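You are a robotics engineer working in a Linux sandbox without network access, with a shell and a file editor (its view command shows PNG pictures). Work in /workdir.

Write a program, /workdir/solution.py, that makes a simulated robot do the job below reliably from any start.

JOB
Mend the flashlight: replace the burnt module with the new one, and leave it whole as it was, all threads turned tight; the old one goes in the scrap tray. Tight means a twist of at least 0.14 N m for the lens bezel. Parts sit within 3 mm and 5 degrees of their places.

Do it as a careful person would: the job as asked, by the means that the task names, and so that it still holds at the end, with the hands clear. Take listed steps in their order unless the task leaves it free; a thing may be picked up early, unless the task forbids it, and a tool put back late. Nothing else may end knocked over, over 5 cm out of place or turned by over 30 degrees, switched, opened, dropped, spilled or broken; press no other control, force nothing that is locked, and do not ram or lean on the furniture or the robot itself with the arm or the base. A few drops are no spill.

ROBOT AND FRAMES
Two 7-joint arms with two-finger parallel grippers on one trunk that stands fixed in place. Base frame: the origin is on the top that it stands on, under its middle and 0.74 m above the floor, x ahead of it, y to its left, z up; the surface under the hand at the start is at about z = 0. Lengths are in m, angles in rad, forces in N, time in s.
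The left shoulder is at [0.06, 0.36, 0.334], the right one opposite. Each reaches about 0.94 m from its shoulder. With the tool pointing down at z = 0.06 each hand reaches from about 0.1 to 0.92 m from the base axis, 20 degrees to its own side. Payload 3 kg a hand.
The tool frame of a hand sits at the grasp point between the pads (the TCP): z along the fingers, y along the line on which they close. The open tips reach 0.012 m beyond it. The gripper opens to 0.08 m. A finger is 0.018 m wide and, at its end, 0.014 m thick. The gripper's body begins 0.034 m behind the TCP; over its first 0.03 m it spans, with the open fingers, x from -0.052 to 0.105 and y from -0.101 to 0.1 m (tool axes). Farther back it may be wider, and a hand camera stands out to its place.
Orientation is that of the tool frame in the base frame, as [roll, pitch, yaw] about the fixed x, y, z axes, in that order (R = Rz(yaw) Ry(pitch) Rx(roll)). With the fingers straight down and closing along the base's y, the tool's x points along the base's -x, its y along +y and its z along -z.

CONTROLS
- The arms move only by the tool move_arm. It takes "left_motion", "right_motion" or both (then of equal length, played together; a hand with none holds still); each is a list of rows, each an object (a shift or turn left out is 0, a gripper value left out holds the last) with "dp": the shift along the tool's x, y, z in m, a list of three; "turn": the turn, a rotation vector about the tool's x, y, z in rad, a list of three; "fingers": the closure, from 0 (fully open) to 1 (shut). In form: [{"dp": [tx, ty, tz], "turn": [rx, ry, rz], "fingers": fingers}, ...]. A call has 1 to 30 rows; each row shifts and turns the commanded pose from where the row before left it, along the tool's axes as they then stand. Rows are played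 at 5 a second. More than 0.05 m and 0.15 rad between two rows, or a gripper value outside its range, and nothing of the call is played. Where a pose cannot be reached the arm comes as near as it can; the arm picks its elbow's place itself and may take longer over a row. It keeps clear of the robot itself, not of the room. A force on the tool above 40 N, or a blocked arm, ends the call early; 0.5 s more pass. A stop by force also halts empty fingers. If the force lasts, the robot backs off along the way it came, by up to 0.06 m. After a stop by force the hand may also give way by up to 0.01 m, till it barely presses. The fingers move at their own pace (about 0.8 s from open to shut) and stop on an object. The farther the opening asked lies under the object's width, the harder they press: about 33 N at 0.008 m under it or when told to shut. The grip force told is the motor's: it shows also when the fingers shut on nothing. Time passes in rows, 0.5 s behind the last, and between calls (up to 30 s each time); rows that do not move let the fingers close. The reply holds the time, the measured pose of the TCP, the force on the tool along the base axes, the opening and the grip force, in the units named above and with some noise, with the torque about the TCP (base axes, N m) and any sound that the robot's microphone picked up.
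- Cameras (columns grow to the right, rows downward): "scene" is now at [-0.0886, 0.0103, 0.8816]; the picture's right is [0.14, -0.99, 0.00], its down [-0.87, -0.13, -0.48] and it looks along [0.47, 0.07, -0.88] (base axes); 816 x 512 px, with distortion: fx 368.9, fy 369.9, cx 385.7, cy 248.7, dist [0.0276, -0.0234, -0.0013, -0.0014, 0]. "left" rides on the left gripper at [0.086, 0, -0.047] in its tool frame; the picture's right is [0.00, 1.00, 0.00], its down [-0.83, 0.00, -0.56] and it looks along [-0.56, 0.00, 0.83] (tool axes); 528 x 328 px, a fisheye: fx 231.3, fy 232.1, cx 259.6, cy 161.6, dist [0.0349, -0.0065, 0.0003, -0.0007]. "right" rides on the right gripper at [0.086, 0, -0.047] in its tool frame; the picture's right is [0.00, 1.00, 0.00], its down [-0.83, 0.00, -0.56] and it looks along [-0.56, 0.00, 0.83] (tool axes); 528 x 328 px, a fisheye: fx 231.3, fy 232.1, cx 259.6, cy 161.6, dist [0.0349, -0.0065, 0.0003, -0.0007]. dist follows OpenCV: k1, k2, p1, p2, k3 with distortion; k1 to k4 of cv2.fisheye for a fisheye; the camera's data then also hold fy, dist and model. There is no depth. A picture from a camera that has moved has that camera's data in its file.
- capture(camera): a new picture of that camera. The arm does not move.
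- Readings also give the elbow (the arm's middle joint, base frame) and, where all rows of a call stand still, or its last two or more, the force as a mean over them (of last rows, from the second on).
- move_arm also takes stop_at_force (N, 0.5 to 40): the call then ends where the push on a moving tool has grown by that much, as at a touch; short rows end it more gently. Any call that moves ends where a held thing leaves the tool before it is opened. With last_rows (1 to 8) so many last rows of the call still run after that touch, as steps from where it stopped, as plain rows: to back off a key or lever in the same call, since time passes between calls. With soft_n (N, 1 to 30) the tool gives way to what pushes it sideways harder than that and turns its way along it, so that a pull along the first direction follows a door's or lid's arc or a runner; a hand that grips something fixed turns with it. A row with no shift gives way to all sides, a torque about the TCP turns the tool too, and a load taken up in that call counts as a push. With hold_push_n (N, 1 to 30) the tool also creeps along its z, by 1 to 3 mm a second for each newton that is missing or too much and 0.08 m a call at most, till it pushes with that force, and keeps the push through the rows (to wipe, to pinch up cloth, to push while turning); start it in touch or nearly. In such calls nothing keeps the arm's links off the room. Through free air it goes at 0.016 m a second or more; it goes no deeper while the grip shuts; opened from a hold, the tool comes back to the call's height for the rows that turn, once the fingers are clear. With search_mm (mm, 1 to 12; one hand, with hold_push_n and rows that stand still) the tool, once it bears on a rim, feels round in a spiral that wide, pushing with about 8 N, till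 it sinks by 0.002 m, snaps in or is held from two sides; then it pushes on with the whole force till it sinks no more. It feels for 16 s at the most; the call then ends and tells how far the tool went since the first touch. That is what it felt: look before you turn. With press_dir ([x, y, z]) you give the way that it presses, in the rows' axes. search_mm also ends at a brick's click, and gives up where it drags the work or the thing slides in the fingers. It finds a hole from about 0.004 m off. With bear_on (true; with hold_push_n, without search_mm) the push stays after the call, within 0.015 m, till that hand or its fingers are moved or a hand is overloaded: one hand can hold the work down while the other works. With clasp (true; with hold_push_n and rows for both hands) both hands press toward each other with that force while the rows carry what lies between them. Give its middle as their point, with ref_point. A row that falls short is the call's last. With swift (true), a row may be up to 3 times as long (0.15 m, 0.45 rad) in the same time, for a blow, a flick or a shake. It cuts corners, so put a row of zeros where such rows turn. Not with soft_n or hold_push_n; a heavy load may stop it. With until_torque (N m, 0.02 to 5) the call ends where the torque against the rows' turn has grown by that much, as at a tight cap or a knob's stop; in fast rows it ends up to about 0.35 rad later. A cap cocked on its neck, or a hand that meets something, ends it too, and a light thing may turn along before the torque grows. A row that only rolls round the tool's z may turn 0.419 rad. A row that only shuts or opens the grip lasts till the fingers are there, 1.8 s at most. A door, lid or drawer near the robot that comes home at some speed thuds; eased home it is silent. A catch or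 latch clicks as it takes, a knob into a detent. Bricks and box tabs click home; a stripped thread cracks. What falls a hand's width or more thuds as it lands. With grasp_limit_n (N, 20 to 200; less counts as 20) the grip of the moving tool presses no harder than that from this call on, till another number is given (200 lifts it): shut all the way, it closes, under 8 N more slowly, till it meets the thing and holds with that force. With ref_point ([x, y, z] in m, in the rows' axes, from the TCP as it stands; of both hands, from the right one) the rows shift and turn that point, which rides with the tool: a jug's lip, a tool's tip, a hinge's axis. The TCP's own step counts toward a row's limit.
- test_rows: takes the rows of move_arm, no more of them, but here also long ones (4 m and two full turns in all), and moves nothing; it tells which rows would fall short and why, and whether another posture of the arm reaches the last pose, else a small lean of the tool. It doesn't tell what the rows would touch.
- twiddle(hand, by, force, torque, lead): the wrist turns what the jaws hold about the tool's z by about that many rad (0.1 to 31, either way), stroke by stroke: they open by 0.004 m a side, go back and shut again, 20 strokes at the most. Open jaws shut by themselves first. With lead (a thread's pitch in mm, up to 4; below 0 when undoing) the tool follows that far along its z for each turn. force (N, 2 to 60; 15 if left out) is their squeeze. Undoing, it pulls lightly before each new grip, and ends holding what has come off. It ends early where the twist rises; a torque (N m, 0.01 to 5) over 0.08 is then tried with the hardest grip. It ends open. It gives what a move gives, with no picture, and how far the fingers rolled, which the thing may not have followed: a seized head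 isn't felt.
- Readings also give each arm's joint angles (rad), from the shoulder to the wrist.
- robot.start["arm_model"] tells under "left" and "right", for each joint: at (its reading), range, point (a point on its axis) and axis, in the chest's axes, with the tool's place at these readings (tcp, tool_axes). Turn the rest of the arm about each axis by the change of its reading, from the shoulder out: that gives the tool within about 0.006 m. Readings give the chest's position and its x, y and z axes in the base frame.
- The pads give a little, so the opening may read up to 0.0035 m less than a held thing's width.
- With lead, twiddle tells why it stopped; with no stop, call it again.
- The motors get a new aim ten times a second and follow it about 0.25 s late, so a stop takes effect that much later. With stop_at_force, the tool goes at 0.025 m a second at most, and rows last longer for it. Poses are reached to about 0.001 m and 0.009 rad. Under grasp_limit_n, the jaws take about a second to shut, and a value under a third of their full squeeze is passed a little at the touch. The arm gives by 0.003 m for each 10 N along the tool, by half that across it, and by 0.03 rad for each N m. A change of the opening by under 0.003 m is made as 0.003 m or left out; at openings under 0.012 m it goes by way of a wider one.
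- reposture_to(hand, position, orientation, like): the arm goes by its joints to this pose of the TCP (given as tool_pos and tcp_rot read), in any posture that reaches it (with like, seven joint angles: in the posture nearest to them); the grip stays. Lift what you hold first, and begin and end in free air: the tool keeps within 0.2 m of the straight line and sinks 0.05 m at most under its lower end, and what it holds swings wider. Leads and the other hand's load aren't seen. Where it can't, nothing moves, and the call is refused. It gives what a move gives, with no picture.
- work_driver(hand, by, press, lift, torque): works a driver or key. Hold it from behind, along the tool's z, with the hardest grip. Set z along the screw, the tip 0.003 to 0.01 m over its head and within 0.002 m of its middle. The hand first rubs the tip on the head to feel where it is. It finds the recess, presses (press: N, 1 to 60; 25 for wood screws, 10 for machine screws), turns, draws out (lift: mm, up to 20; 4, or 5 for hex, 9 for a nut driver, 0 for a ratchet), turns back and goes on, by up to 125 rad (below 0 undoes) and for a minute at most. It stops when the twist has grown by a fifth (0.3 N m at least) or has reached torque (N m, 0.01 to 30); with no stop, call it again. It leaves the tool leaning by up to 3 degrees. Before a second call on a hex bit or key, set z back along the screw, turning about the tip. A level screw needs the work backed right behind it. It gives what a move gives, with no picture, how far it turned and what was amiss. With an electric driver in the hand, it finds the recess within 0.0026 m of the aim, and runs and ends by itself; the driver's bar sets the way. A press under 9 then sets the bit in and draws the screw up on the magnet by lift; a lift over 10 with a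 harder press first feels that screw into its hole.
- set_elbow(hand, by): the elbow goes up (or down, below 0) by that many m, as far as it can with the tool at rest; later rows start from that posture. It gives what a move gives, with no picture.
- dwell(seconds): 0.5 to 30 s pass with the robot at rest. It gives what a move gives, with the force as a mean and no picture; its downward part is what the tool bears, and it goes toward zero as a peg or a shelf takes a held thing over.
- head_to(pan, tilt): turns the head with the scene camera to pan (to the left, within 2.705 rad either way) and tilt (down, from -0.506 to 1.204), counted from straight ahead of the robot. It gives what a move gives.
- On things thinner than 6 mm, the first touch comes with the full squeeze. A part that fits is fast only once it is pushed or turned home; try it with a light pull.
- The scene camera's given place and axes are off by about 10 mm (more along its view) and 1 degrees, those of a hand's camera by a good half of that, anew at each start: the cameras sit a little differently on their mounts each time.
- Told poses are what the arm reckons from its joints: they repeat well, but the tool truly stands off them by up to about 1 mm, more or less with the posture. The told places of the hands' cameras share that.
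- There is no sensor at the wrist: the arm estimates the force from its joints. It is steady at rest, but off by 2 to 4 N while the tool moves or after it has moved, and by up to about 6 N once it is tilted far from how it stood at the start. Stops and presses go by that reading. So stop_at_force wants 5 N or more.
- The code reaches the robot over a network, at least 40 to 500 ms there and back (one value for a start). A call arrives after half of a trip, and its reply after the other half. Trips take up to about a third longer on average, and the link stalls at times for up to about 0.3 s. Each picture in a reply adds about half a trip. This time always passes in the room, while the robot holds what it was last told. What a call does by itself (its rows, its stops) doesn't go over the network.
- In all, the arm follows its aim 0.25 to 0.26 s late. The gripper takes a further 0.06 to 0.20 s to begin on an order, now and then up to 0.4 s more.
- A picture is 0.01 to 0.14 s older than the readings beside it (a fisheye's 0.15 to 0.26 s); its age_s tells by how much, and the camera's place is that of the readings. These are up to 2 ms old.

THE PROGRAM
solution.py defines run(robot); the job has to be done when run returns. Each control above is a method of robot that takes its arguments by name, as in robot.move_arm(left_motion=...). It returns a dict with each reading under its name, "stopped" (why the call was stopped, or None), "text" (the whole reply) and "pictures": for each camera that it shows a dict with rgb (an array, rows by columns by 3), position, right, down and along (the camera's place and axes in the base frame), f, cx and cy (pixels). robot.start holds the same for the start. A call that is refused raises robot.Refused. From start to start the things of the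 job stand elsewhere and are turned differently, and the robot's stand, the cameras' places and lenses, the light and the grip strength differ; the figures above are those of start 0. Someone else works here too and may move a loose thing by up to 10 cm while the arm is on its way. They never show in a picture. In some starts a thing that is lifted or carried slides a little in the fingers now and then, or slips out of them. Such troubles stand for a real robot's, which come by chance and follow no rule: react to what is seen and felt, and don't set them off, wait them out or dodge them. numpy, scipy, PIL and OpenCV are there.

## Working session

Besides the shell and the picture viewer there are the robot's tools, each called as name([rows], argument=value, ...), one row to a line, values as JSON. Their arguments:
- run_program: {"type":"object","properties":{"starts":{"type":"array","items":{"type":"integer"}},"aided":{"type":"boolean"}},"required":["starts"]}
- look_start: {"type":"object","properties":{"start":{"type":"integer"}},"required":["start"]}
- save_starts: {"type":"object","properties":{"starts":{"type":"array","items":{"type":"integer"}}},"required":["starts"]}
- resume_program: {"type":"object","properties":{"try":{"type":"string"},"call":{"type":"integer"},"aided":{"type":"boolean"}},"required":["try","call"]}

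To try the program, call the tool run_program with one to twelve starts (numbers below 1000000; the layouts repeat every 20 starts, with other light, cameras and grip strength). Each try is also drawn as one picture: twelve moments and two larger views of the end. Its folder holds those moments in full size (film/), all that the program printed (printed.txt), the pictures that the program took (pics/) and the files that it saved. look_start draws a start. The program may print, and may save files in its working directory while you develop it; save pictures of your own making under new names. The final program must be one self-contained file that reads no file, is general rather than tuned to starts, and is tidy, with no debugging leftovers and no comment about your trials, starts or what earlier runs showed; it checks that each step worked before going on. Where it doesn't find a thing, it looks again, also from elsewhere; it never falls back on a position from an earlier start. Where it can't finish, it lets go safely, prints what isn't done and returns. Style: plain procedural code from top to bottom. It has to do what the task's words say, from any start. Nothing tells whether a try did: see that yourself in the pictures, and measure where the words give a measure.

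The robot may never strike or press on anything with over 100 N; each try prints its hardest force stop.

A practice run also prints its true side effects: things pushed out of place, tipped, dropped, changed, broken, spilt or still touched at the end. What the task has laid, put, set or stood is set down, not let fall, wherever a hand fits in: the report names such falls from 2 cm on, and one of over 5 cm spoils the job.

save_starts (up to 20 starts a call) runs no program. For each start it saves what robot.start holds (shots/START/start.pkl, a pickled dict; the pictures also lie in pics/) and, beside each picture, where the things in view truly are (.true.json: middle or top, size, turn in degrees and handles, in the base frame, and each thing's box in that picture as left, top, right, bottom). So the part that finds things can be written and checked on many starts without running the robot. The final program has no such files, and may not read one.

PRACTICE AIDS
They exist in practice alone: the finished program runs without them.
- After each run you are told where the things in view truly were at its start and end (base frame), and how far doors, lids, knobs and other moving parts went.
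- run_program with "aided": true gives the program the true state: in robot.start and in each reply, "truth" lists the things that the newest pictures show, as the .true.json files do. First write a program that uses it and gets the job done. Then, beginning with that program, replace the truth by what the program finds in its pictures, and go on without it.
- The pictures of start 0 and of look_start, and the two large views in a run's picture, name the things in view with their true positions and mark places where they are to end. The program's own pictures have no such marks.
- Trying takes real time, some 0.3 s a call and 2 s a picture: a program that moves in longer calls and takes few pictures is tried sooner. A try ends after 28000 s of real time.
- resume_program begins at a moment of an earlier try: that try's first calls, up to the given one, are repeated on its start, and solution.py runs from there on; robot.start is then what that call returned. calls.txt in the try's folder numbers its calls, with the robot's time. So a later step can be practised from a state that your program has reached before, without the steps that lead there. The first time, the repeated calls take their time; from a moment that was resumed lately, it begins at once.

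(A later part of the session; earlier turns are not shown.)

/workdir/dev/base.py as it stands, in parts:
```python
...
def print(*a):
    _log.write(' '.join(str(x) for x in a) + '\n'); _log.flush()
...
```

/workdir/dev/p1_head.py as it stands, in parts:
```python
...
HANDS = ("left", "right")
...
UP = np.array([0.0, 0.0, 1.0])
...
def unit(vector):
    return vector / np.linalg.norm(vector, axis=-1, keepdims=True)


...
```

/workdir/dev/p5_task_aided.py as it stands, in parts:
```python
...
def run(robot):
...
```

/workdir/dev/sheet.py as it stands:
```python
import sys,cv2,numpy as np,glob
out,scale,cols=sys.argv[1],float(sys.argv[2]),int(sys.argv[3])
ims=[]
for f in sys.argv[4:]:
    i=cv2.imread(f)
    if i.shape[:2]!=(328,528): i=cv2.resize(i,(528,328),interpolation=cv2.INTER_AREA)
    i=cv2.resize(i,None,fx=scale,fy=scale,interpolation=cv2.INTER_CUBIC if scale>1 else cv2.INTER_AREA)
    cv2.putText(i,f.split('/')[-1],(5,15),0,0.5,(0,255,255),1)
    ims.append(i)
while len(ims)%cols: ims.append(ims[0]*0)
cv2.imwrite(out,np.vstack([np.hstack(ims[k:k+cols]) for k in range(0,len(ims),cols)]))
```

```bash
cd /workdir; ls runs/017_start32; tail -5 runs/017_start32/calls.txt | cut -c1-700; echo; grep -n -A14 "held new module" runs/017_start23/log.txt | cut -c1-230; tail -32 runs/017_start23/log.txt | cut -c1-150
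```

```text
calls.txt
film
film.png
log.txt
meta.pkl
pics
printed.txt
solution.py
186 340.8 s move_arm
187 344.3 s move_arm
188 347.1 s move_arm
189 348.7 s move_arm
190 351.8 s move_arm

151:  pic left held new module new  [0.325, -0.031, 0.164] 1 | refl [0.405, -0.221, 0.016] 0 | lens [0.305, -0.19, 0.023] 0 | burn [0.338, 0.153, 0.017] 0
152-   mv l 292.9 [0.3249, -0.0302, 0.1757] F [0.9, -0.5, -3.2] Mz -0.1 w 0.0207 q [0.6, 0.1, 0.4, 2.3, -0.3, 1.0, -0.5]  
153-   mv l 295.8 [0.3254, -0.03, 0.1557] F [0.5, -0.2, 0.6] Mz 0.14 w 0.0207 q [0.6, 0.2, 0.4, 2.3, -0.3, 0.9, -0.5] STOP stopped in row 10 (left hand): the force on the tool changed by as much as was asked; the  
154-DOWN new module 0.0101 True
155-   mv l 297.4 [0.3254, -0.03, 0.1558] F [0.3, -0.5, 0.4] Mz 0.12 w 0.044 q [0.6, 0.2, 0.4, 2.3, -0.3, 0.9, -0.5]  
156-   mv l 299.4 [0.3246, -0.0301, 0.2102] F [0.6, 0.2, -2.1] Mz -0.07 w 0.044 q [0.6, 0.1, 0.4, 2.3, -0.3, 1.0, -0.5]  
157-  pic left placed new module new  [0.326, -0.028, 0.135] 15 | refl [0.405, -0.221, 0.016] 0 | lens [0.305, -0.19, 0.023] 0 | burn [0.338, 0.153, 0.017] 0
158-BRING reflector lamp left tilt 0 grasp [ 0.405 -0.221  0.02 ] 2.62 0.0 0.028 release [ 0.325 -0.03   0.148] 4.54 0.018
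159-   mv l 301.9 [0.3246, -0.0301, 0.2103] F [0.5, -0.1, -2.2] Mz -0.11 w 0.0681 q [0.6, 0.1, 0.4, 2.3, -0.3, 1.0, -0.5]  
160-   mv l 303.0 [0.3242, -0.0298, 0.2253] F [-1.1, -1.0, -0.7] Mz -0.14 w 0.0681 q [0.6, 0.0, 0.4, 2.3, -0.2, 1.1, -0.6]  
161-   mv l 308.2 [0.4061, -0.2211, 0.2248] F [1.1, 0.5, -0.9] Mz -0.05 w 0.0681 q [0.5, 0.6, 0.6, 1.6, -0.4, 1.0, -2.4]  
162-   mv l 310.8 [0.4045, -0.2205, 0.0849] F [-0.2, -0.5, 0.3] Mz -0.09 w 0.0681 q [0.6, 0.8, 0.5, 1.7, -0.5, 0.8, -2.3]  
163-  pic left hover reflector new  [0.326, -0.028, 0.135] 15 | refl [0.4, -0.152, 0.016] 0 | lens [0.305, -0.19, 0.023] 0 | burn [0.338, 0.153, 0.017] 0
164-MOVED reflector [ 0.405 -0.221  0.016] [ 0.4   -0.152  0.016]
165-BRING reflector lamp right tilt 0 grasp [ 0.4   -0.152  0.021] 0.0 0.15 0.03 release [ 0.325 -0.03   0.149] 1.75 0.018
   mv l 468.4 [0.3249, -0.0303, 0.1487] F [1.3, -1.1, 0.0] Mz -0.07 w 0.0718 q [0.7, 0.1, 0.2, 2.5, -0.0, 0.6, 1.3]  
   mv l 470.3 [0.3249, -0.0301, 0.1486] F [1.1, -0.8, 0.1] Mz -0.05 w 0.0559 q [0.7, 0.1, 0.2, 2.5, -0.0, 0.6, 1.3]  
   mv l 477.8 [0.3251, -0.0299, 0.1493] F [-1.1, -0.2, -0.7] Mz -0.13 w 0.0559 q [0.5, 0.1, 0.5, 2.5, -0.1, 0.6, -1.6]  
turned 17.27 None
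   mv l 479.9 [0.3254, -0.0303, 0.1491] F [-0.5, -3.0, 0.8] Mz -0.11 w 0.0718 q [0.5, 0.1, 0.5, 2.5, -0.1, 0.6, -1.6]  
   mv l 482.5 [0.3253, -0.0297, 0.1467] F [1.1, 0.3, -1.4] Mz -0.13 w 0.0718 q [0.7, 0.1, 0.3, 2.5, -0.1, 0.5, 1.3]  
   mv l 483.7 [0.3258, -0.03, 0.148] F [-0.6, 0.8, -0.7] Mz -0.22 w 0.0718 q [0.7, 0.1, 0.3, 2.5, -0.0, 0.6, 1.3]  
   mv l 484.9 [0.3245, -0.0312, 0.1481] F [0.4, 1.4, -1.0] Mz -0.23 w 0.0718 q [0.7, 0.1, 0.3, 2.5, -0.0, 0.6, 1.3]  
   mv l 486.9 [0.3245, -0.0306, 0.1476] F [0.3, 1.0, -1.5] Mz -0.29 w 0.0551 q [0.7, 0.1, 0.3, 2.5, -0.0, 0.6, 1.3]  
   mv l 492.8 [0.3245, -0.0302, 0.1474] F [1.2, 0.6, -0.1] Mz -0.11 w 0.0551 q [0.6, 0.1, 0.4, 2.5, -0.1, 0.6, -0.0] STOP stopped in row 15 (left hand
turned 18.63 stopped in row 15 (left hand): the torque grew by the amount asked; the commanded pose is now the measured one
   mv l 494.3 [0.3246, -0.0301, 0.1473] F [1.6, 0.2, -0.2] Mz -0.11 w 0.0722 q [0.6, 0.1, 0.4, 2.5, -0.1, 0.6, -0.0]  
   mv l 496.4 [0.3247, -0.0301, 0.1473] F [1.9, 0.2, -0.1] Mz -0.09 w 0.0551 q [0.6, 0.1, 0.4, 2.5, -0.1, 0.6, -0.0]  
   mv l 497.5 [0.3249, -0.0302, 0.1473] F [1.9, -0.2, 0.1] Mz 0.02 w 0.0551 q [0.6, 0.1, 0.4, 2.5, -0.1, 0.6, -0.1]  
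   mv l 498.7 [0.325, -0.0302, 0.1473] F [1.9, 0.4, -0.1] Mz 0.12 w 0.0551 q [0.6, 0.1, 0.4, 2.5, -0.1, 0.6, -0.1]  
   mv l 499.9 [0.325, -0.03, 0.1472] F [1.0, 0.5, -0.6] Mz 0.05 w 0.0551 q [0.6, 0.1, 0.4, 2.5, -0.1, 0.6, -0.1]  
   mv l 501.0 [0.325, -0.03, 0.1472] F [0.5, 1.0, -0.5] Mz 0.05 w 0.0551 q [0.6, 0.1, 0.4, 2.5, -0.1, 0.6, -0.1]  
   mv l 502.1 [0.325, -0.03, 0.1472] F [0.8, 0.4, -0.8] Mz 0.07 w 0.0551 q [0.6, 0.1, 0.4, 2.5, -0.1, 0.6, -0.1]  
   mv l 503.4 [0.325, -0.03, 0.1472] F [0.1, 0.1, -1.0] Mz 0.04 w 0.0551 q [0.6, 0.1, 0.4, 2.5, -0.1, 0.6, -0.1]  
   mv l 504.5 [0.325, -0.03, 0.1472] F [-0.3, 0.0, -0.9] Mz 0.08 w 0.0551 q [0.6, 0.1, 0.4, 2.5, -0.1, 0.6, -0.1]  
   mv l 506.4 [0.3249, -0.0299, 0.1472] F [0.1, -0.3, -5.3] Mz -0.01 w 0.0551 q [0.6, 0.1, 0.4, 2.5, -0.1, 0.6, -0.2]  
   mv l 507.6 [0.325, -0.0298, 0.1473] F [-0.3, 0.7, -5.4] Mz 0.05 w 0.0551 q [0.6, 0.1, 0.4, 2.5, -0.1, 0.6, -0.2]  
   mv l 508.8 [0.325, -0.0297, 0.1473] F [0.0, 0.9, -6.0] Mz 0.06 w 0.0551 q [0.6, 0.1, 0.4, 2.5, -0.1, 0.6, -0.2]  
   mv l 509.9 [0.325, -0.0296, 0.1474] F [-0.3, 0.4, -6.7] Mz 0.14 w 0.0551 q [0.6, 0.1, 0.4, 2.5, -0.1, 0.6, -0.2]  
   mv l 511.1 [0.325, -0.0296, 0.1474] F [-1.8, 0.4, -3.3] Mz 0.14 w 0.0551 q [0.6, 0.1, 0.4, 2.5, -0.1, 0.6, -0.2]  
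tight 0.25
   mv l 513.2 [0.3251, -0.0298, 0.1485] F [-0.5, 0.8, -3.8] Mz -0.08 w 0.0799 q [0.6, 0.1, 0.4, 2.5, -0.1, 0.6, -0.2]  
   mv l 515.2 [0.3242, -0.0303, 0.2089] F [1.7, -1.9, -1.7] Mz -0.16 w 0.0799 q [0.6, -0.0, 0.4, 2.5, 0.0, 0.7, -0.3]  
  pic left done new  [0.325, -0.03, 0.131] 0 | refl [0.325, -0.03, 0.144] 0 | lens [0.325, -0.03, 0.142] 0 | burn [0.338, 0.153, 0.017] 0
   mv l 518.2 [0.3247, -0.0299, 0.3302] F [-0.1, -2.0, -3.0] Mz 0.02 w 0.0799 q [0.6, -0.2, 0.4, 2.3, 0.1, 1.1, -0.4]  
   mv l 521.4 [0.3613, 0.2747, 0.4003] F [-0.7, -1.8, -1.3] Mz -0.13 w 0.0799 q [0.2, -0.8, 0.1, 2.6, 0.0, 1.3, 0.0]  
   mv l 524.1 [0.4008, 0.5802, 0.4001] F [-0.4, -0.6, -0.7] Mz -0.16 w 0.0799 q [-0.0, -0.5, -0.5, 2.4, -0.2, 1.3, -0.6]  
```

```bash
cd /workdir; cat > dev/data.py <<'E'
import pickle, glob, os, re, numpy as np, cv2
def load(run):
    out=[]
    with open(run+'/meta.pkl','rb') as f:
        while True:
            try: out.append(pickle.load(f))
            except EOFError: break
    files=sorted(p for p in glob.glob(run+'/pics/*.png') if not os.path.basename(p).startswith('000_'))
    files.sort(key=lambda p:int(os.path.basename(p).split('_')[0]))
    assert len(files)==len(out),(run,len(files),len(out))
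    for m,p in zip(out,files):
        m['file']=p
    return out
def pic(m):
    d=dict(m['pic']); d['rgb']=cv2.imread(m['file'])[...,::-1].copy(); return d
TRUE = {"bezel": "lens bezel", "reflector": "reflector", "burnt module": "burnt module", "new module": "new module"}
def truth(m,name):
    name=TRUE.get(name,name)
    for t in m['truth'] or []:
        if t['name']==name and not (name=='scrap tray' and 'top' not in t): return t
RUNS=sorted(glob.glob('/workdir/runs/016_*')+glob.glob('/workdir/runs/017_*'))
E
python3 - <<'E'
import sys; sys.path.insert(0,'dev')
from data import *
fs=[]
for r in RUNS:
    ms=load(r)
    c=[m for m in ms if m['tag']=='calib']
    fs+= [c[0]['file'],c[7]['file']]
import subprocess
subprocess.run(['python3','dev/sheet.py','my/s1.png','0.62','6']+fs)
E
```

```text
(no output)
```

View /workdir/my/s1.png

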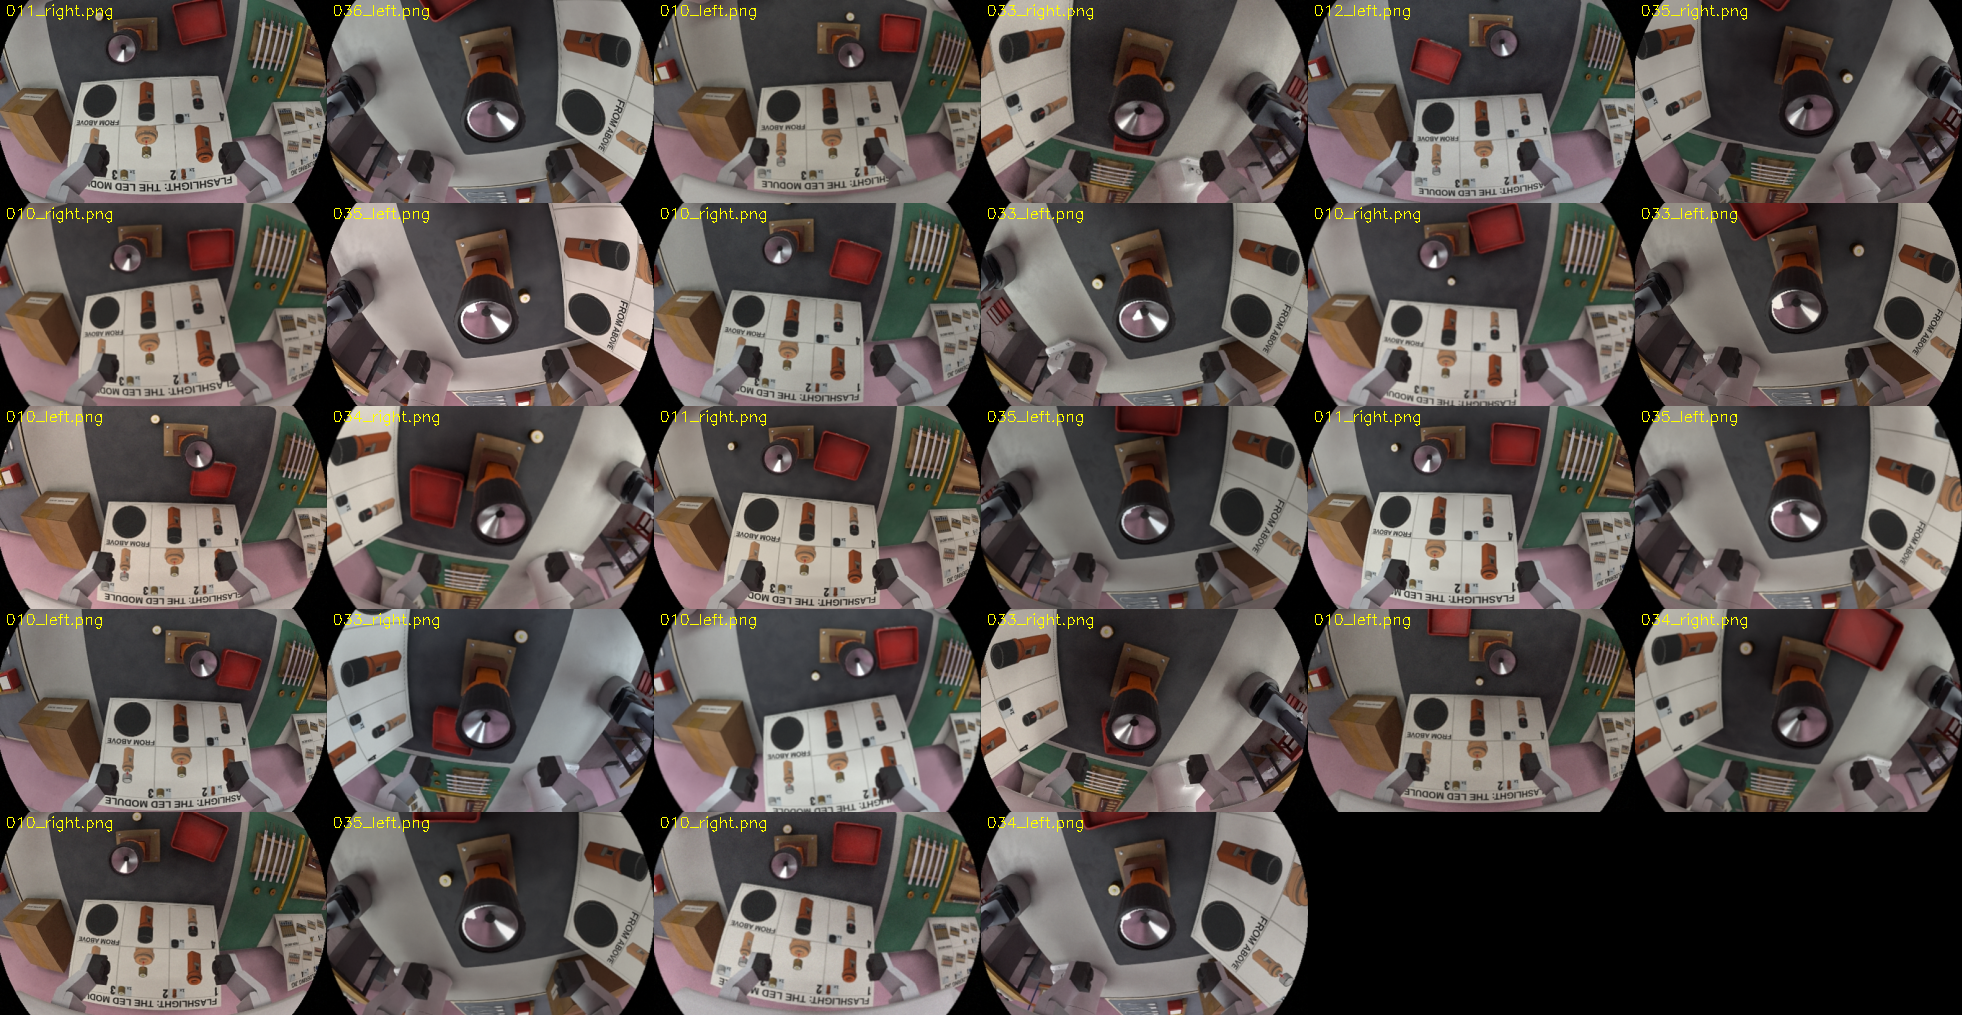

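```bash
cd /workdir; python3 - <<'E'
import sys; sys.path.insert(0,'dev')
from data import *
ims=[]
for r in RUNS[2:10:2]:
    ms=load(r)
    c=[m for m in ms if m['tag']=='calib']
    im=cv2.imread(c[7]['file'])[20:240,180:340]
    im=(255*(im/255.)**0.6).astype(np.uint8)
    ims.append(cv2.resize(im,None,fx=3,fy=3,interpolation=cv2.INTER_CUBIC))
row1=np.hstack(ims); ims=[]
for r in RUNS[2:10:2]:
    ms=load(r)
    c=[m for m in ms if m['tag']=='hover burnt module']
    im=cv2.imread(c[0]['file'])[20:220,180:340]
    im=(255*(im/255.)**0.6).astype(np.uint8)
    ims.append(cv2.resize(im,None,fx=3,fy=3,interpolation=cv2.INTER_CUBIC))
cv2.imwrite('my/s1.png',np.vstack([row1,np.hstack(ims)]))
rows=[]
for tag,k in (('hover new module',0),('hover reflector',-1),('hover bezel',-1),('placed new module',0),('placed reflector',-1)):
    ims=[]
    for r in RUNS[2:14:2]:
        ms=load(r)
        c=[m for m in ms if m['tag']==tag]
        im=cv2.imread(c[k]['file'])[105:225,200:320]
        im=(255*(im/255.)**0.6).astype(np.uint8)
        ims.append(cv2.resize(im,None,fx=2.5,fy=2.5,interpolation=cv2.INTER_CUBIC))
    rows.append(np.hstack(ims))
cv2.imwrite('my/s2.png',np.vstack(rows))
E
```

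```text
(no output)
```

View /workdir/my/s1.png

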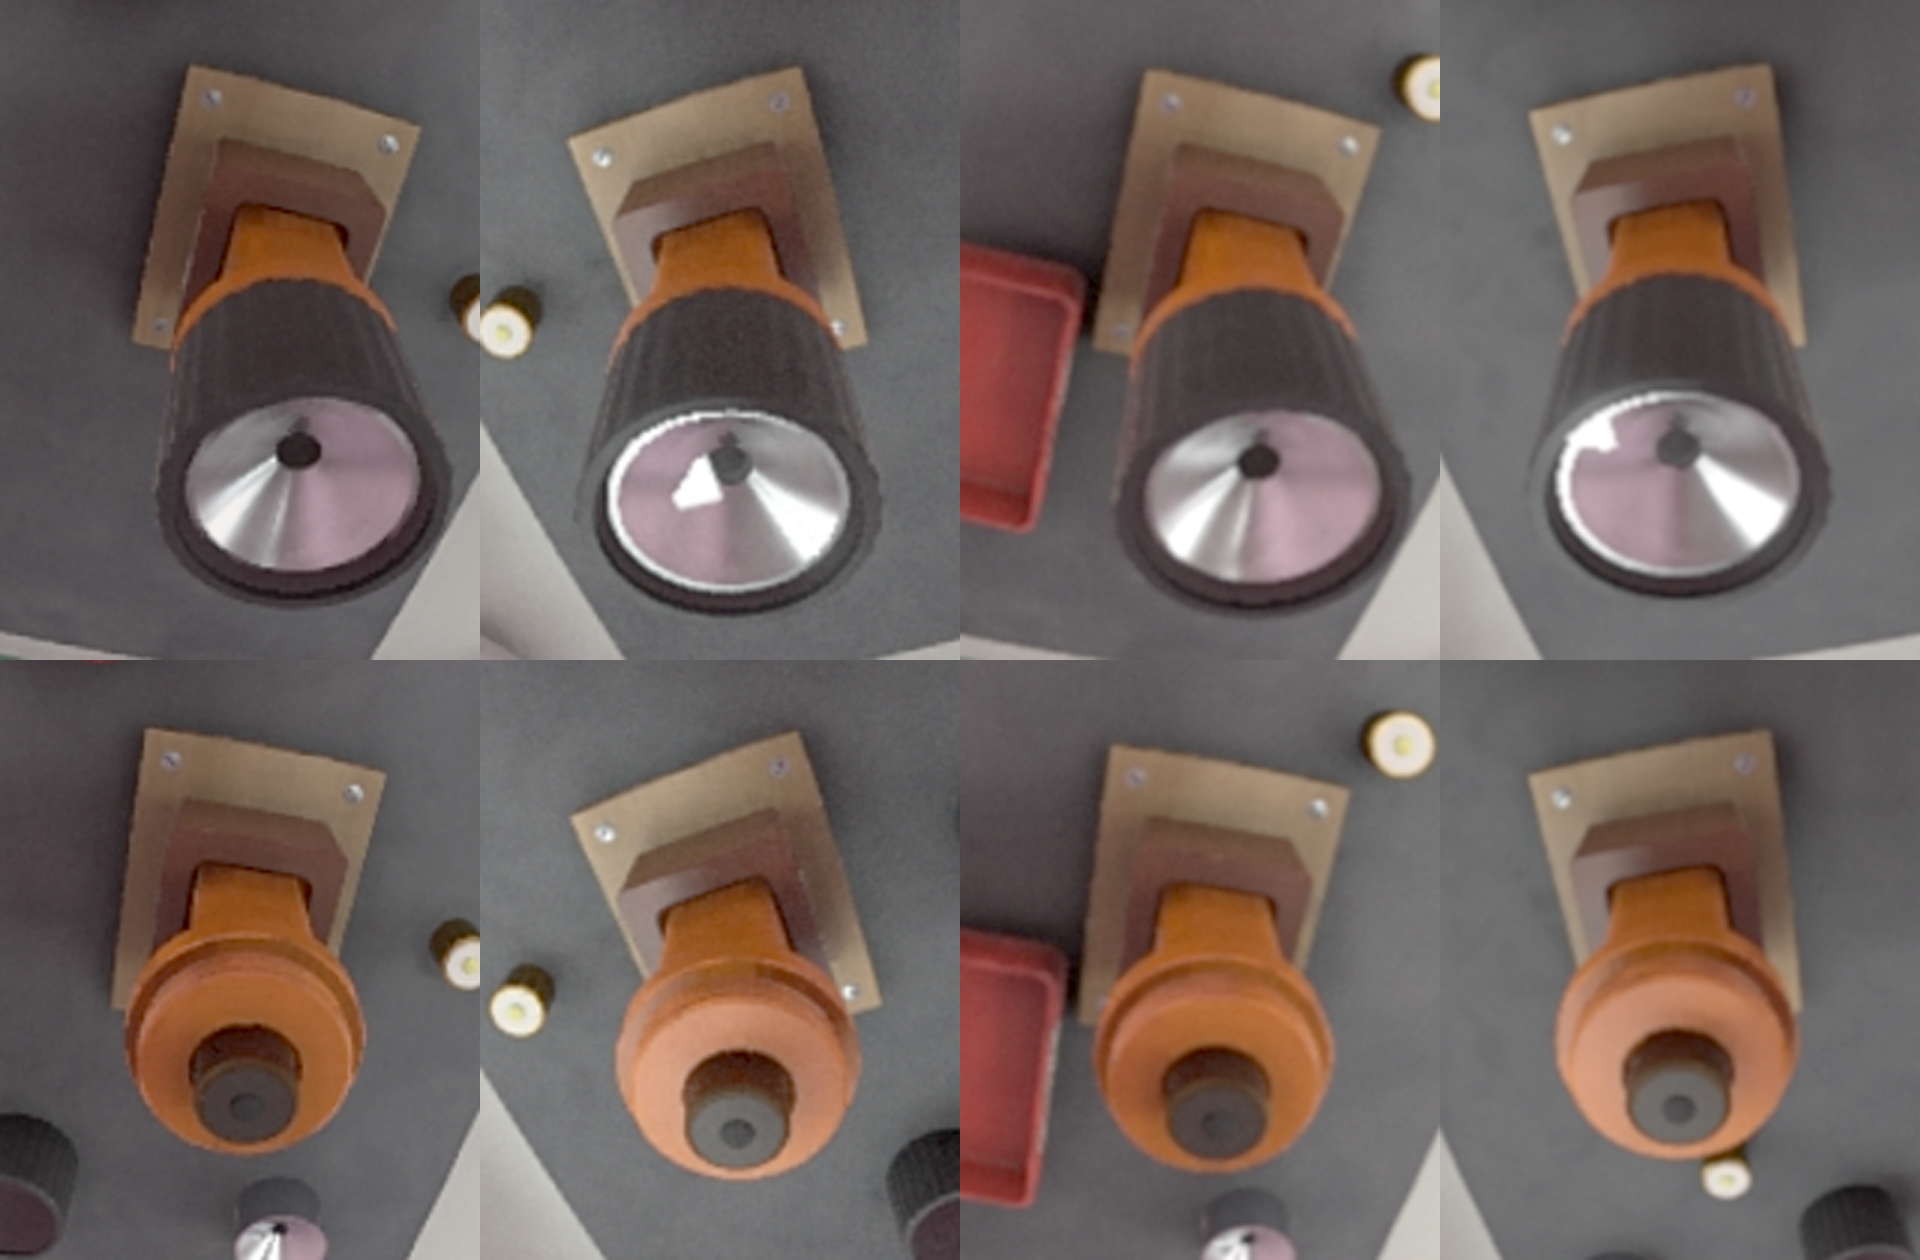

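View /workdir/my/s2.png

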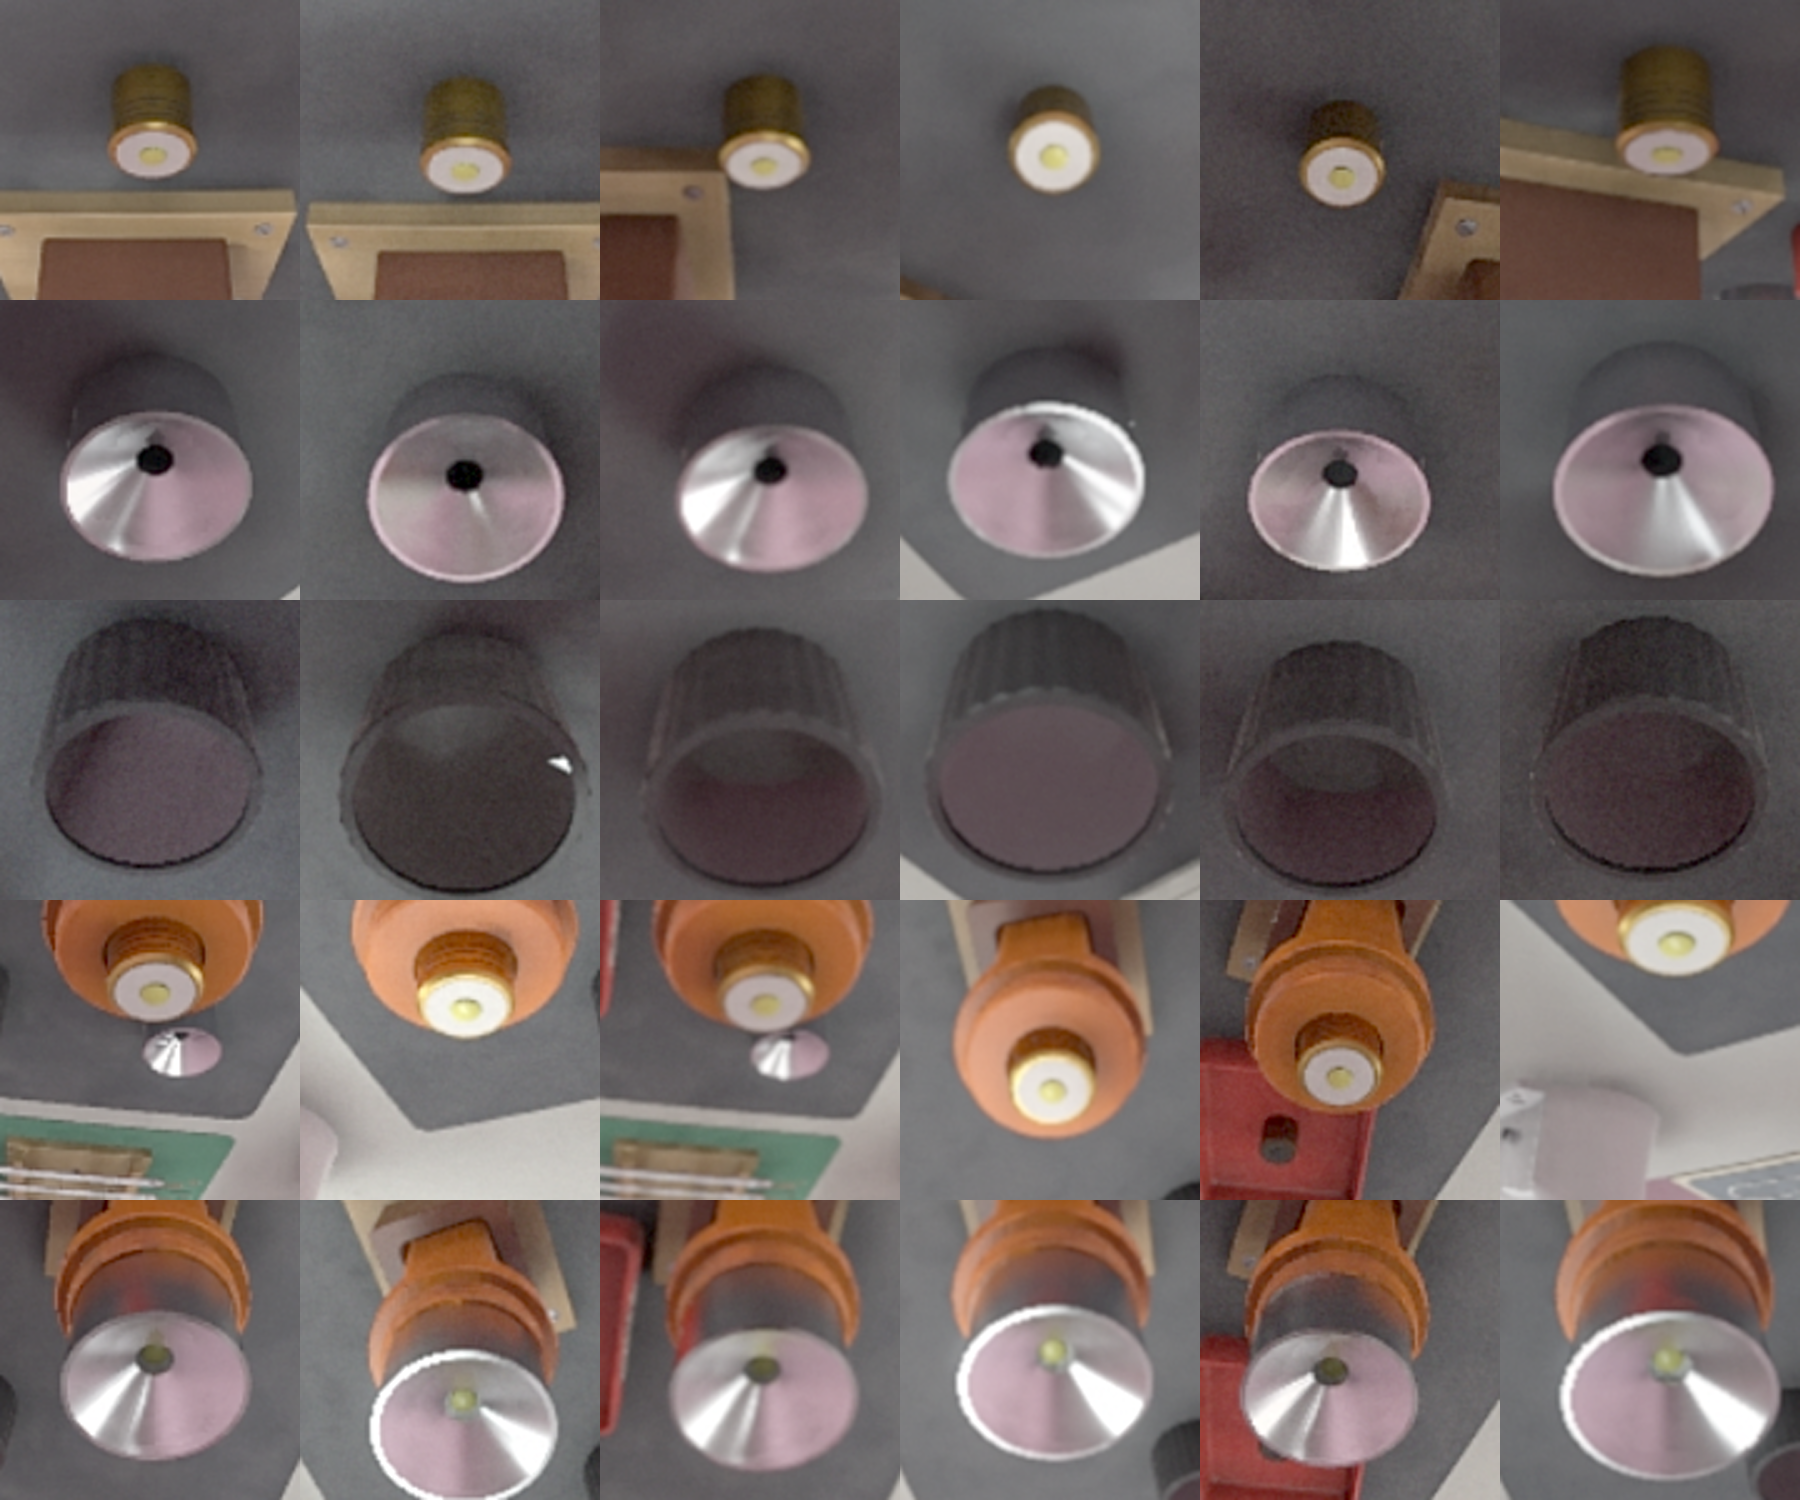

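```bash
cd /workdir/dev; cat > q2_vision.py <<'E'
# ---------------------------------------------------------------- outlines of the things

LIGHT, BLUE, WARM, RED = np.array([[1, 1, 1], [0, 0, 3], [3, 0, -3], [3, -3, 0]]) / 3


def edge(points, normals, near, far, tint):
    """An edge seen from above, at the height near where it faces the camera and far where it faces away.
    A height of None leaves that side out. The tint is the colour that grows across it toward the inside."""
    heights = [math.nan if z is None else z for z in (near, far)]
    return np.column_stack([points, normals, np.tile([*heights, *tint], (len(points), 1))])


def ring(radius, near, far, tint, count=40):
    angles = np.linspace(0, 2 * math.pi, count, endpoint=False)
    normals = np.column_stack([np.cos(angles), np.sin(angles)])
    return edge(radius * normals, normals, near, far, tint)


def rectangle(half, near, far, tint):
    normals = np.repeat([[1, 0], [0, 1], [-1, 0], [0, -1]], 14, axis=0)
    along = np.tile(np.linspace(-0.85, 0.85, 14), 4)[:, None] * normals[:, ::-1]
    return edge((normals + along) * half, normals, near, far, tint)


# ---------------------------------------------------------------- finding outlines in pictures

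def make_view(picture, mount=np.zeros(6)):
    """A picture with its camera's pose, put right by the mount's shift and turn."""
    axes = np.column_stack([picture["right"], picture["down"], picture["along"]])
    rgb = picture.setdefault("smooth", cv2.GaussianBlur(picture["rgb"].astype(np.float32), (0, 0), 0.8))
    return SimpleNamespace(picture=picture, rgb=rgb, eye=picture["position"] + axes @ mount[:3],
                           axes=axes @ Rotation.from_rotvec(mount[3:]).as_matrix())


def project(view, points):
    picture, k = view.picture, view.picture["dist"]
    x, y, z = np.moveaxis((points - view.eye) @ view.axes, -1, 0)
    radius = np.hypot(x, y) + 1e-9
    angle = np.arctan2(radius, z)
    if picture["model"] == "fisheye":
        scale = angle * np.polyval([*k[::-1], 1], angle ** 2) / radius
    else:
        scale = np.polyval([k[4], k[1], k[0], 1], (radius / z) ** 2) / z
    scale = np.where(angle < 1.08, scale, np.nan)
    return np.stack([picture["cx"] + picture["f"] * scale * x, picture["cy"] + picture["fy"] * scale * y], -1)


def colours(view, pixels):
    """The colours at these pixels, NaN outside the picture."""
    rows, columns = np.nan_to_num(pixels[..., 1], nan=-9), np.nan_to_num(pixels[..., 0], nan=-9)
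    return np.stack([map_coordinates(view.rgb[..., k], [rows, columns], order=1, cval=np.nan) for k in range(3)], -1)


def lay_out(view, outline, places):
    """The outline's points and outward normals in the room, for each place (x, y, z, yaw)."""
    places = np.asarray(places, float)[..., None, :]
    turn = np.exp(1j * places[..., 3])
    flat = (outline[:, 0] + 1j * outline[:, 1]) * turn + places[..., 0] + 1j * places[..., 1]
    normal = (outline[:, 2] + 1j * outline[:, 3]) * turn
    facing = (np.conj(normal) * (view.eye[0] + 1j * view.eye[1] - flat)).real > 0
    z = places[..., 2] + np.where(facing, outline[:, 4], outline[:, 5])
    return np.stack([flat.real, flat.imag, z], -1), np.stack([normal.real, normal.imag, 0 * normal.real], -1)


def contrast(inner, outer, outline):
    return ((inner - outer) * outline[:, 6:]).sum(-1) / ((inner + outer).mean(-1) + 20)


def match(view, outline, places, width=0.002):
    """How well the outline shows at each place: 1 if all of it stands out, about 0 if none of it does."""
    points, normals = lay_out(view, outline, places)
    inner, outer = (colours(view, project(view, points + side * width * normals)) for side in (-1, 1))
    return np.nan_to_num(np.clip(contrast(inner, outer, outline), -1, 1)).sum(-1) / np.isfinite(points[..., 2]).sum(-1)


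def search(view, outline, middle, span, step=0.003, yaws=(0.0,), allowed=None):
    """The best place for the outline within span of the middle (x, y, z)."""
    shifts = np.arange(-span, span + step / 2, step)
    places = np.stack(np.meshgrid(middle[0] + shifts, middle[1] + shifts, [middle[2]], yaws), -1).reshape(-1, 4)
    if allowed:
        places = places[allowed(places)]
    chunks = np.array_split(places, len(places) // 4000 + 1)
    return places[np.argmax(np.concatenate([match(view, outline[::2], chunk, 0.8 * step) for chunk in chunks]))]


def trace(view, outline, place, reach):
    """Finds the edge within reach (pixels) of each point of the outline; gives the pixels and the ways across."""
    points, normals = lay_out(view, outline, place)
    pixels = project(view, points)
    along = unit(project(view, points + 0.001 * np.cross(UP, normals)) - pixels)
    across = along[:, ::-1] * [1, -1]
    across *= np.sign((across * (project(view, points + 0.001 * normals) - pixels)).sum(-1))[:, None]
    steps = np.arange(-reach - 1, reach + 1.1, 0.25)
    profile = colours(view, pixels + steps[:, None, None] * across)
    fall = np.nan_to_num(((profile[:-8] - profile[8:]) * outline[:, 6:]).sum(-1))
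    best, each = fall.argmax(0), np.arange(len(outline))
    clear = (contrast(profile[best, each], profile[best + 8, each], outline) > 0.3) & (best > 0) & (best < len(fall) - 1)
    return np.where(clear[:, None], pixels + steps[best + 4, None] * across, np.nan), across


def misfit(view, outline, place, traced):
    pixels, across = traced
    return np.nan_to_num(((project(view, lay_out(view, outline, place)[0]) - pixels) * across).sum(-1))


def fit(view, outline, place, free=(0, 1)):
    """Moves the free entries of the place until the outline lies on its edges."""
    place, ways = np.array(place, float), np.eye(4)[list(free)] * [0.001, 0.001, 0.001, 0.02]
    for reach in (5, 3, 2):
        traced = trace(view, outline, place, reach)
        place += least_squares(lambda by: np.append(misfit(view, outline, place + by @ ways, traced), 0.1 * by),
                               np.zeros(len(ways)), loss="cauchy", f_scale=0.3 * reach).x @ ways
    return place
E
cat > vlib.py <<'E'
import sys, math, numpy as np, cv2, warnings
sys.path.insert(0,'/workdir/dev')
from data import *
from scipy.ndimage import map_coordinates
exec(open('/workdir/dev/p1_head.py').read())
exec(open('/workdir/dev/q2_vision.py').read())
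def getpic(m):
    p=pic(m)
    for k in ('position','right','down','along'): p[k]=np.array(p[k],float)
    return p
def draw(view, items, box=None, scale=3, gamma=0.6):
    im=(255*(view.picture['rgb'][...,::-1]/255.)**gamma).astype(np.uint8)
    x0,y0,x1,y1=box or (0,0,im.shape[1],im.shape[0])
    im=cv2.resize(im[y0:y1,x0:x1],None,fx=scale,fy=scale,interpolation=cv2.INTER_CUBIC)
    for px,col in items:
        for u,v in px:
            if np.isfinite(u): cv2.circle(im,(int(round(((u-x0+0.5)*scale-0.5)*16)),int(round(((v-y0+0.5)*scale-0.5)*16))),20,col,-1,cv2.LINE_AA,4)
    return im
def pix(view,outline,place): return project(view,lay_out(view,outline,place)[0])
E
cat > cal1.py <<'E'
# estimates model sizes together with the mounts, with the lamp at its true place
from vlib import *
def models(d):
    head=np.vstack([ring(d[0],None,0.158,LIGHT*5), ring(d[1],0.120,None,-WARM*3)])
    plate=rectangle([d[2],d[3]],0.002,d[4],WARM*5)
    return head,plate
d0=np.array([0.022,0.0275,0.0425,0.056,0.012])
ims=[]
for r in RUNS:
    ms=load(r); lamp=np.array(truth(ms[0],'bezel')['centre'][:2])
    for hand in HANDS:
        pics=[getpic(m) for m in ms if m['tag']=='calib' and m['camera']==hand]
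        head,plate=models(d0)
        tr=[]
        for p in pics:
            v=make_view(p)
            a=fit(v,head,search(v,head,[*lamp,0],0.02,0.002),(0,1,2)); b=fit(v,plate,search(v,plate,[*lamp,0],0.02),(0,1,3))
            tr.append((trace(v,head,a,3),trace(v,plate,b,3)))
        def res(x):
            head,plate=models(d0+np.append(x[9:13],0)*1e-3); out=[]
            for p,(ta,tb) in zip(pics,tr):
                v=make_view(p,x[:6]*[1e-3,1e-3,1e-3,2e-3,2e-3,2e-3]); pl=[*(lamp+x[6:8]*1e-3),0,x[8]*0.02]
                out+=[misfit(v,head,pl,ta),misfit(v,plate,pl,tb)]
            return np.concatenate(out+[0.05*x])
        x=np.zeros(13)
        for it,fs in enumerate((3,1,0.5)):
            x=least_squares(res,x,loss='cauchy',f_scale=fs).x
            head,plate=models(d0+np.append(x[9:13],0)*1e-3); pl=[*(lamp+x[6:8]*1e-3),0,x[8]*0.02]
            vs=[make_view(p,x[:6]*[1e-3,1e-3,1e-3,2e-3,2e-3,2e-3]) for p in pics]
            tr=[(trace(v,head,pl,3),trace(v,plate,pl,3)) for v in vs]
        e=res(x)[:-13]; e=e[e!=0]
        print(r[-7:],hand[0],'mount',x[:3].round(1),np.degrees(x[3:6]*2e-3).round(2),'lamp',x[6:8].round(2),round(math.degrees(x[8]*.02),2),'dims',(d0[:4]*1e3+x[9:]).round(2),'n',len(e),'mad',np.median(abs(e)).round(2))
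        if len(ims)<8 and hand=='left': ims.append(draw(vs[2],[(pix(vs[2],head,pl),(0,255,0)),(pix(vs[2],plate,pl),(0,255,0)),(tr[2][0][0],(0,0,255)),(tr[2][1][0],(0,0,255))],(180,20,340,240)))
cv2.imwrite('/workdir/my/s1.png',np.vstack([np.hstack(ims[:4]),np.hstack(ims[4:8])]))
E
time python3 cal1.py 2>&1 | tail -32
```

```text
_start1 l mount [-0.2  0.4  8.3] [ 0.1  -0.47  0.32] lamp [ 0.56 -0.19] 0.02 dims [22.1  26.83 41.89 54.98] n 278 mad 0.25
_start1 r mount [-3.6  3.9  3.1] [-0.28  0.84  0.53] lamp [0.01 0.03] 0.06 dims [22.34 27.1  42.03 55.15] n 302 mad 0.25
start11 l mount [ -1.9   1.6 -17.8] [-0.74  0.41  0.13] lamp [ 0.69 -0.03] -0.1 dims [22.36 27.17 42.14 55.44] n 300 mad 0.25
start11 r mount [-3.  -1.1  1.2] [ 0.39 -0.44 -0.14] lamp [0.35 0.78] -0.02 dims [22.33 27.05 42.26 55.32] n 306 mad 0.25
start22 l mount [ 2.  -0.1 -9. ] [-0.97 -0.14  0.78] lamp [-1.19  0.83] -0.43 dims [22.32 27.48 42.18 55.42] n 299 mad 0.5
start22 r mount [-3.4  3.9 -0.6] [ 0.27  0.82 -0.07] lamp [-0.3   0.02] 0.02 dims [22.23 27.1  42.2  55.23] n 311 mad 0.25
start23 l mount [2.8 2.5 7.1] [ 0.05 -0.21  1.03] lamp [-0.2  0.2] -0.26 dims [22.05 27.   41.81 54.99] n 300 mad 0.5
start23 r mount [-5.5 -4.1 -7.5] [ 0.09 -0.36 -0.07] lamp [-0.14 -0.88] 0.07 dims [22.36 26.84 42.13 55.22] n 293 mad 0.25
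start24 l mount [-2.1  0.3  2.1] [ 0.51 -0.57  0.  ] lamp [ 0.26 -0.56] 0.25 dims [22.15 26.96 42.03 55.08] n 270 mad 0.25
start24 r mount [-0.4  3.6  0.8] [-0.32  0.06  0.66] lamp [-0.09 -0.43] -0.23 dims [22.3  26.97 42.13 55.21] n 303 mad 0.25
start25 l mount [ 2.   0.7 -1.4] [-0.4   0.12  0.05] lamp [ 0.23 -0.47] -0.14 dims [22.03 26.83 41.82 54.81] n 292 mad 0.5
start25 r mount [2.4 3.4 4.9] [ 0.64 -0.12  0.52] lamp [-0.07  0.54] 0.2 dims [22.46 26.75 42.12 55.45] n 307 mad 0.5
start26 l mount [-1.3 -1.3 -6.6] [-0.05 -0.69  0.16] lamp [-0.21 -0.57] 0.03 dims [22.31 27.12 41.99 55.16] n 278 mad 0.5
start26 r mount [-4.5 -0.4 -2.5] [-0.07  0.36  0.35] lamp [0.18 0.28] 0.25 dims [22.47 27.02 42.28 55.49] n 308 mad 0.5
start27 l mount [-2.3 -0.7 -5.5] [ 0.43 -0.18 -0.27] lamp [0.89 0.06] 0.14 dims [22.35 26.73 42.11 55.19] n 280 mad 0.5
start27 r mount [-3.6 -3.6  3.2] [-0.12  0.44  0.55] lamp [-0.22  0.94] -0.33 dims [22.37 27.03 42.05 55.13] n 291 mad 0.25
start28 l mount [-1.   3.9  2.2] [ 0.14  0.38 -0.04] lamp [ 0.01 -0.37] 0.22 dims [22.18 26.79 42.06 55.13] n 263 mad 0.5
start28 r mount [ 4.5 -4.1  1.5] [-0.02  0.5  -0.23] lamp [ 0.4  -0.54] -0.13 dims [22.29 27.02 41.93 55.24] n 279 mad 0.25
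start29 l mount [-9.4 -4.1  1.5] [ 0.51  0.66 -0.08] lamp [-0.38 -0.49] 0.12 dims [22.11 27.06 41.72 55.06] n 298 mad 0.5
start29 r mount [ 2.8  0.5 -1.6] [ 0.47 -0.19  0.66] lamp [ 0.54 -0.09] -0.38 dims [22.22 26.85 42.07 55.31] n 289 mad 0.25
start30 l mount [-0.3 -3.7 13.3] [ 0.19 -0.    0.71] lamp [ 0.08 -0.79] -0.28 dims [22.2  26.9  41.84 55.36] n 303 mad 0.5
start30 r mount [  3.3   0.2 -12. ] [ 0.47  0.18 -0.7 ] lamp [ 0.17 -0.38] 0.51 dims [22.58 27.59 42.34 55.54] n 324 mad 0.5
start32 l mount [ -3.2  -2.8 -12.4] [-0.62  0.09 -0.29] lamp [-0.17  0.02] -0.07 dims [22.16 26.91 41.86 55.06] n 307 mad 0.25
start32 r mount [-2.5 -3.2 -3.1] [ 0.64 -0.01 -0.22] lamp [-0.16  0.5 ] 0.09 dims [22.26 26.82 42.12 55.24] n 267 mad 0.5
start33 l mount [-3.8  2.6 16.6] [0.13 0.27 0.11] lamp [ 0.64 -0.13] -0.18 dims [22.09 27.13 42.11 55.23] n 296 mad 0.25
start33 r mount [-0.3  2.4 -4. ] [-0.14  0.12  0.03] lamp [-0.21  0.45] 0.03 dims [22.28 26.96 41.9  55.19] n 285 mad 0.5
start35 l mount [-2.1 -3.2 -0.6] [-0.33 -0.37 -0.27] lamp [ 0.44 -0.33] -0.05 dims [22.13 27.13 41.84 55.09] n 293 mad 0.5
start35 r mount [ -4.    2.9 -18. ] [ 0.76 -0.01 -0.29] lamp [0.05 0.08] 0.2 dims [22.4  26.75 42.09 55.4 ] n 293 mad 0.5
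real	0m31.521s
user	0m30.588s
sys	0m1.039s
```

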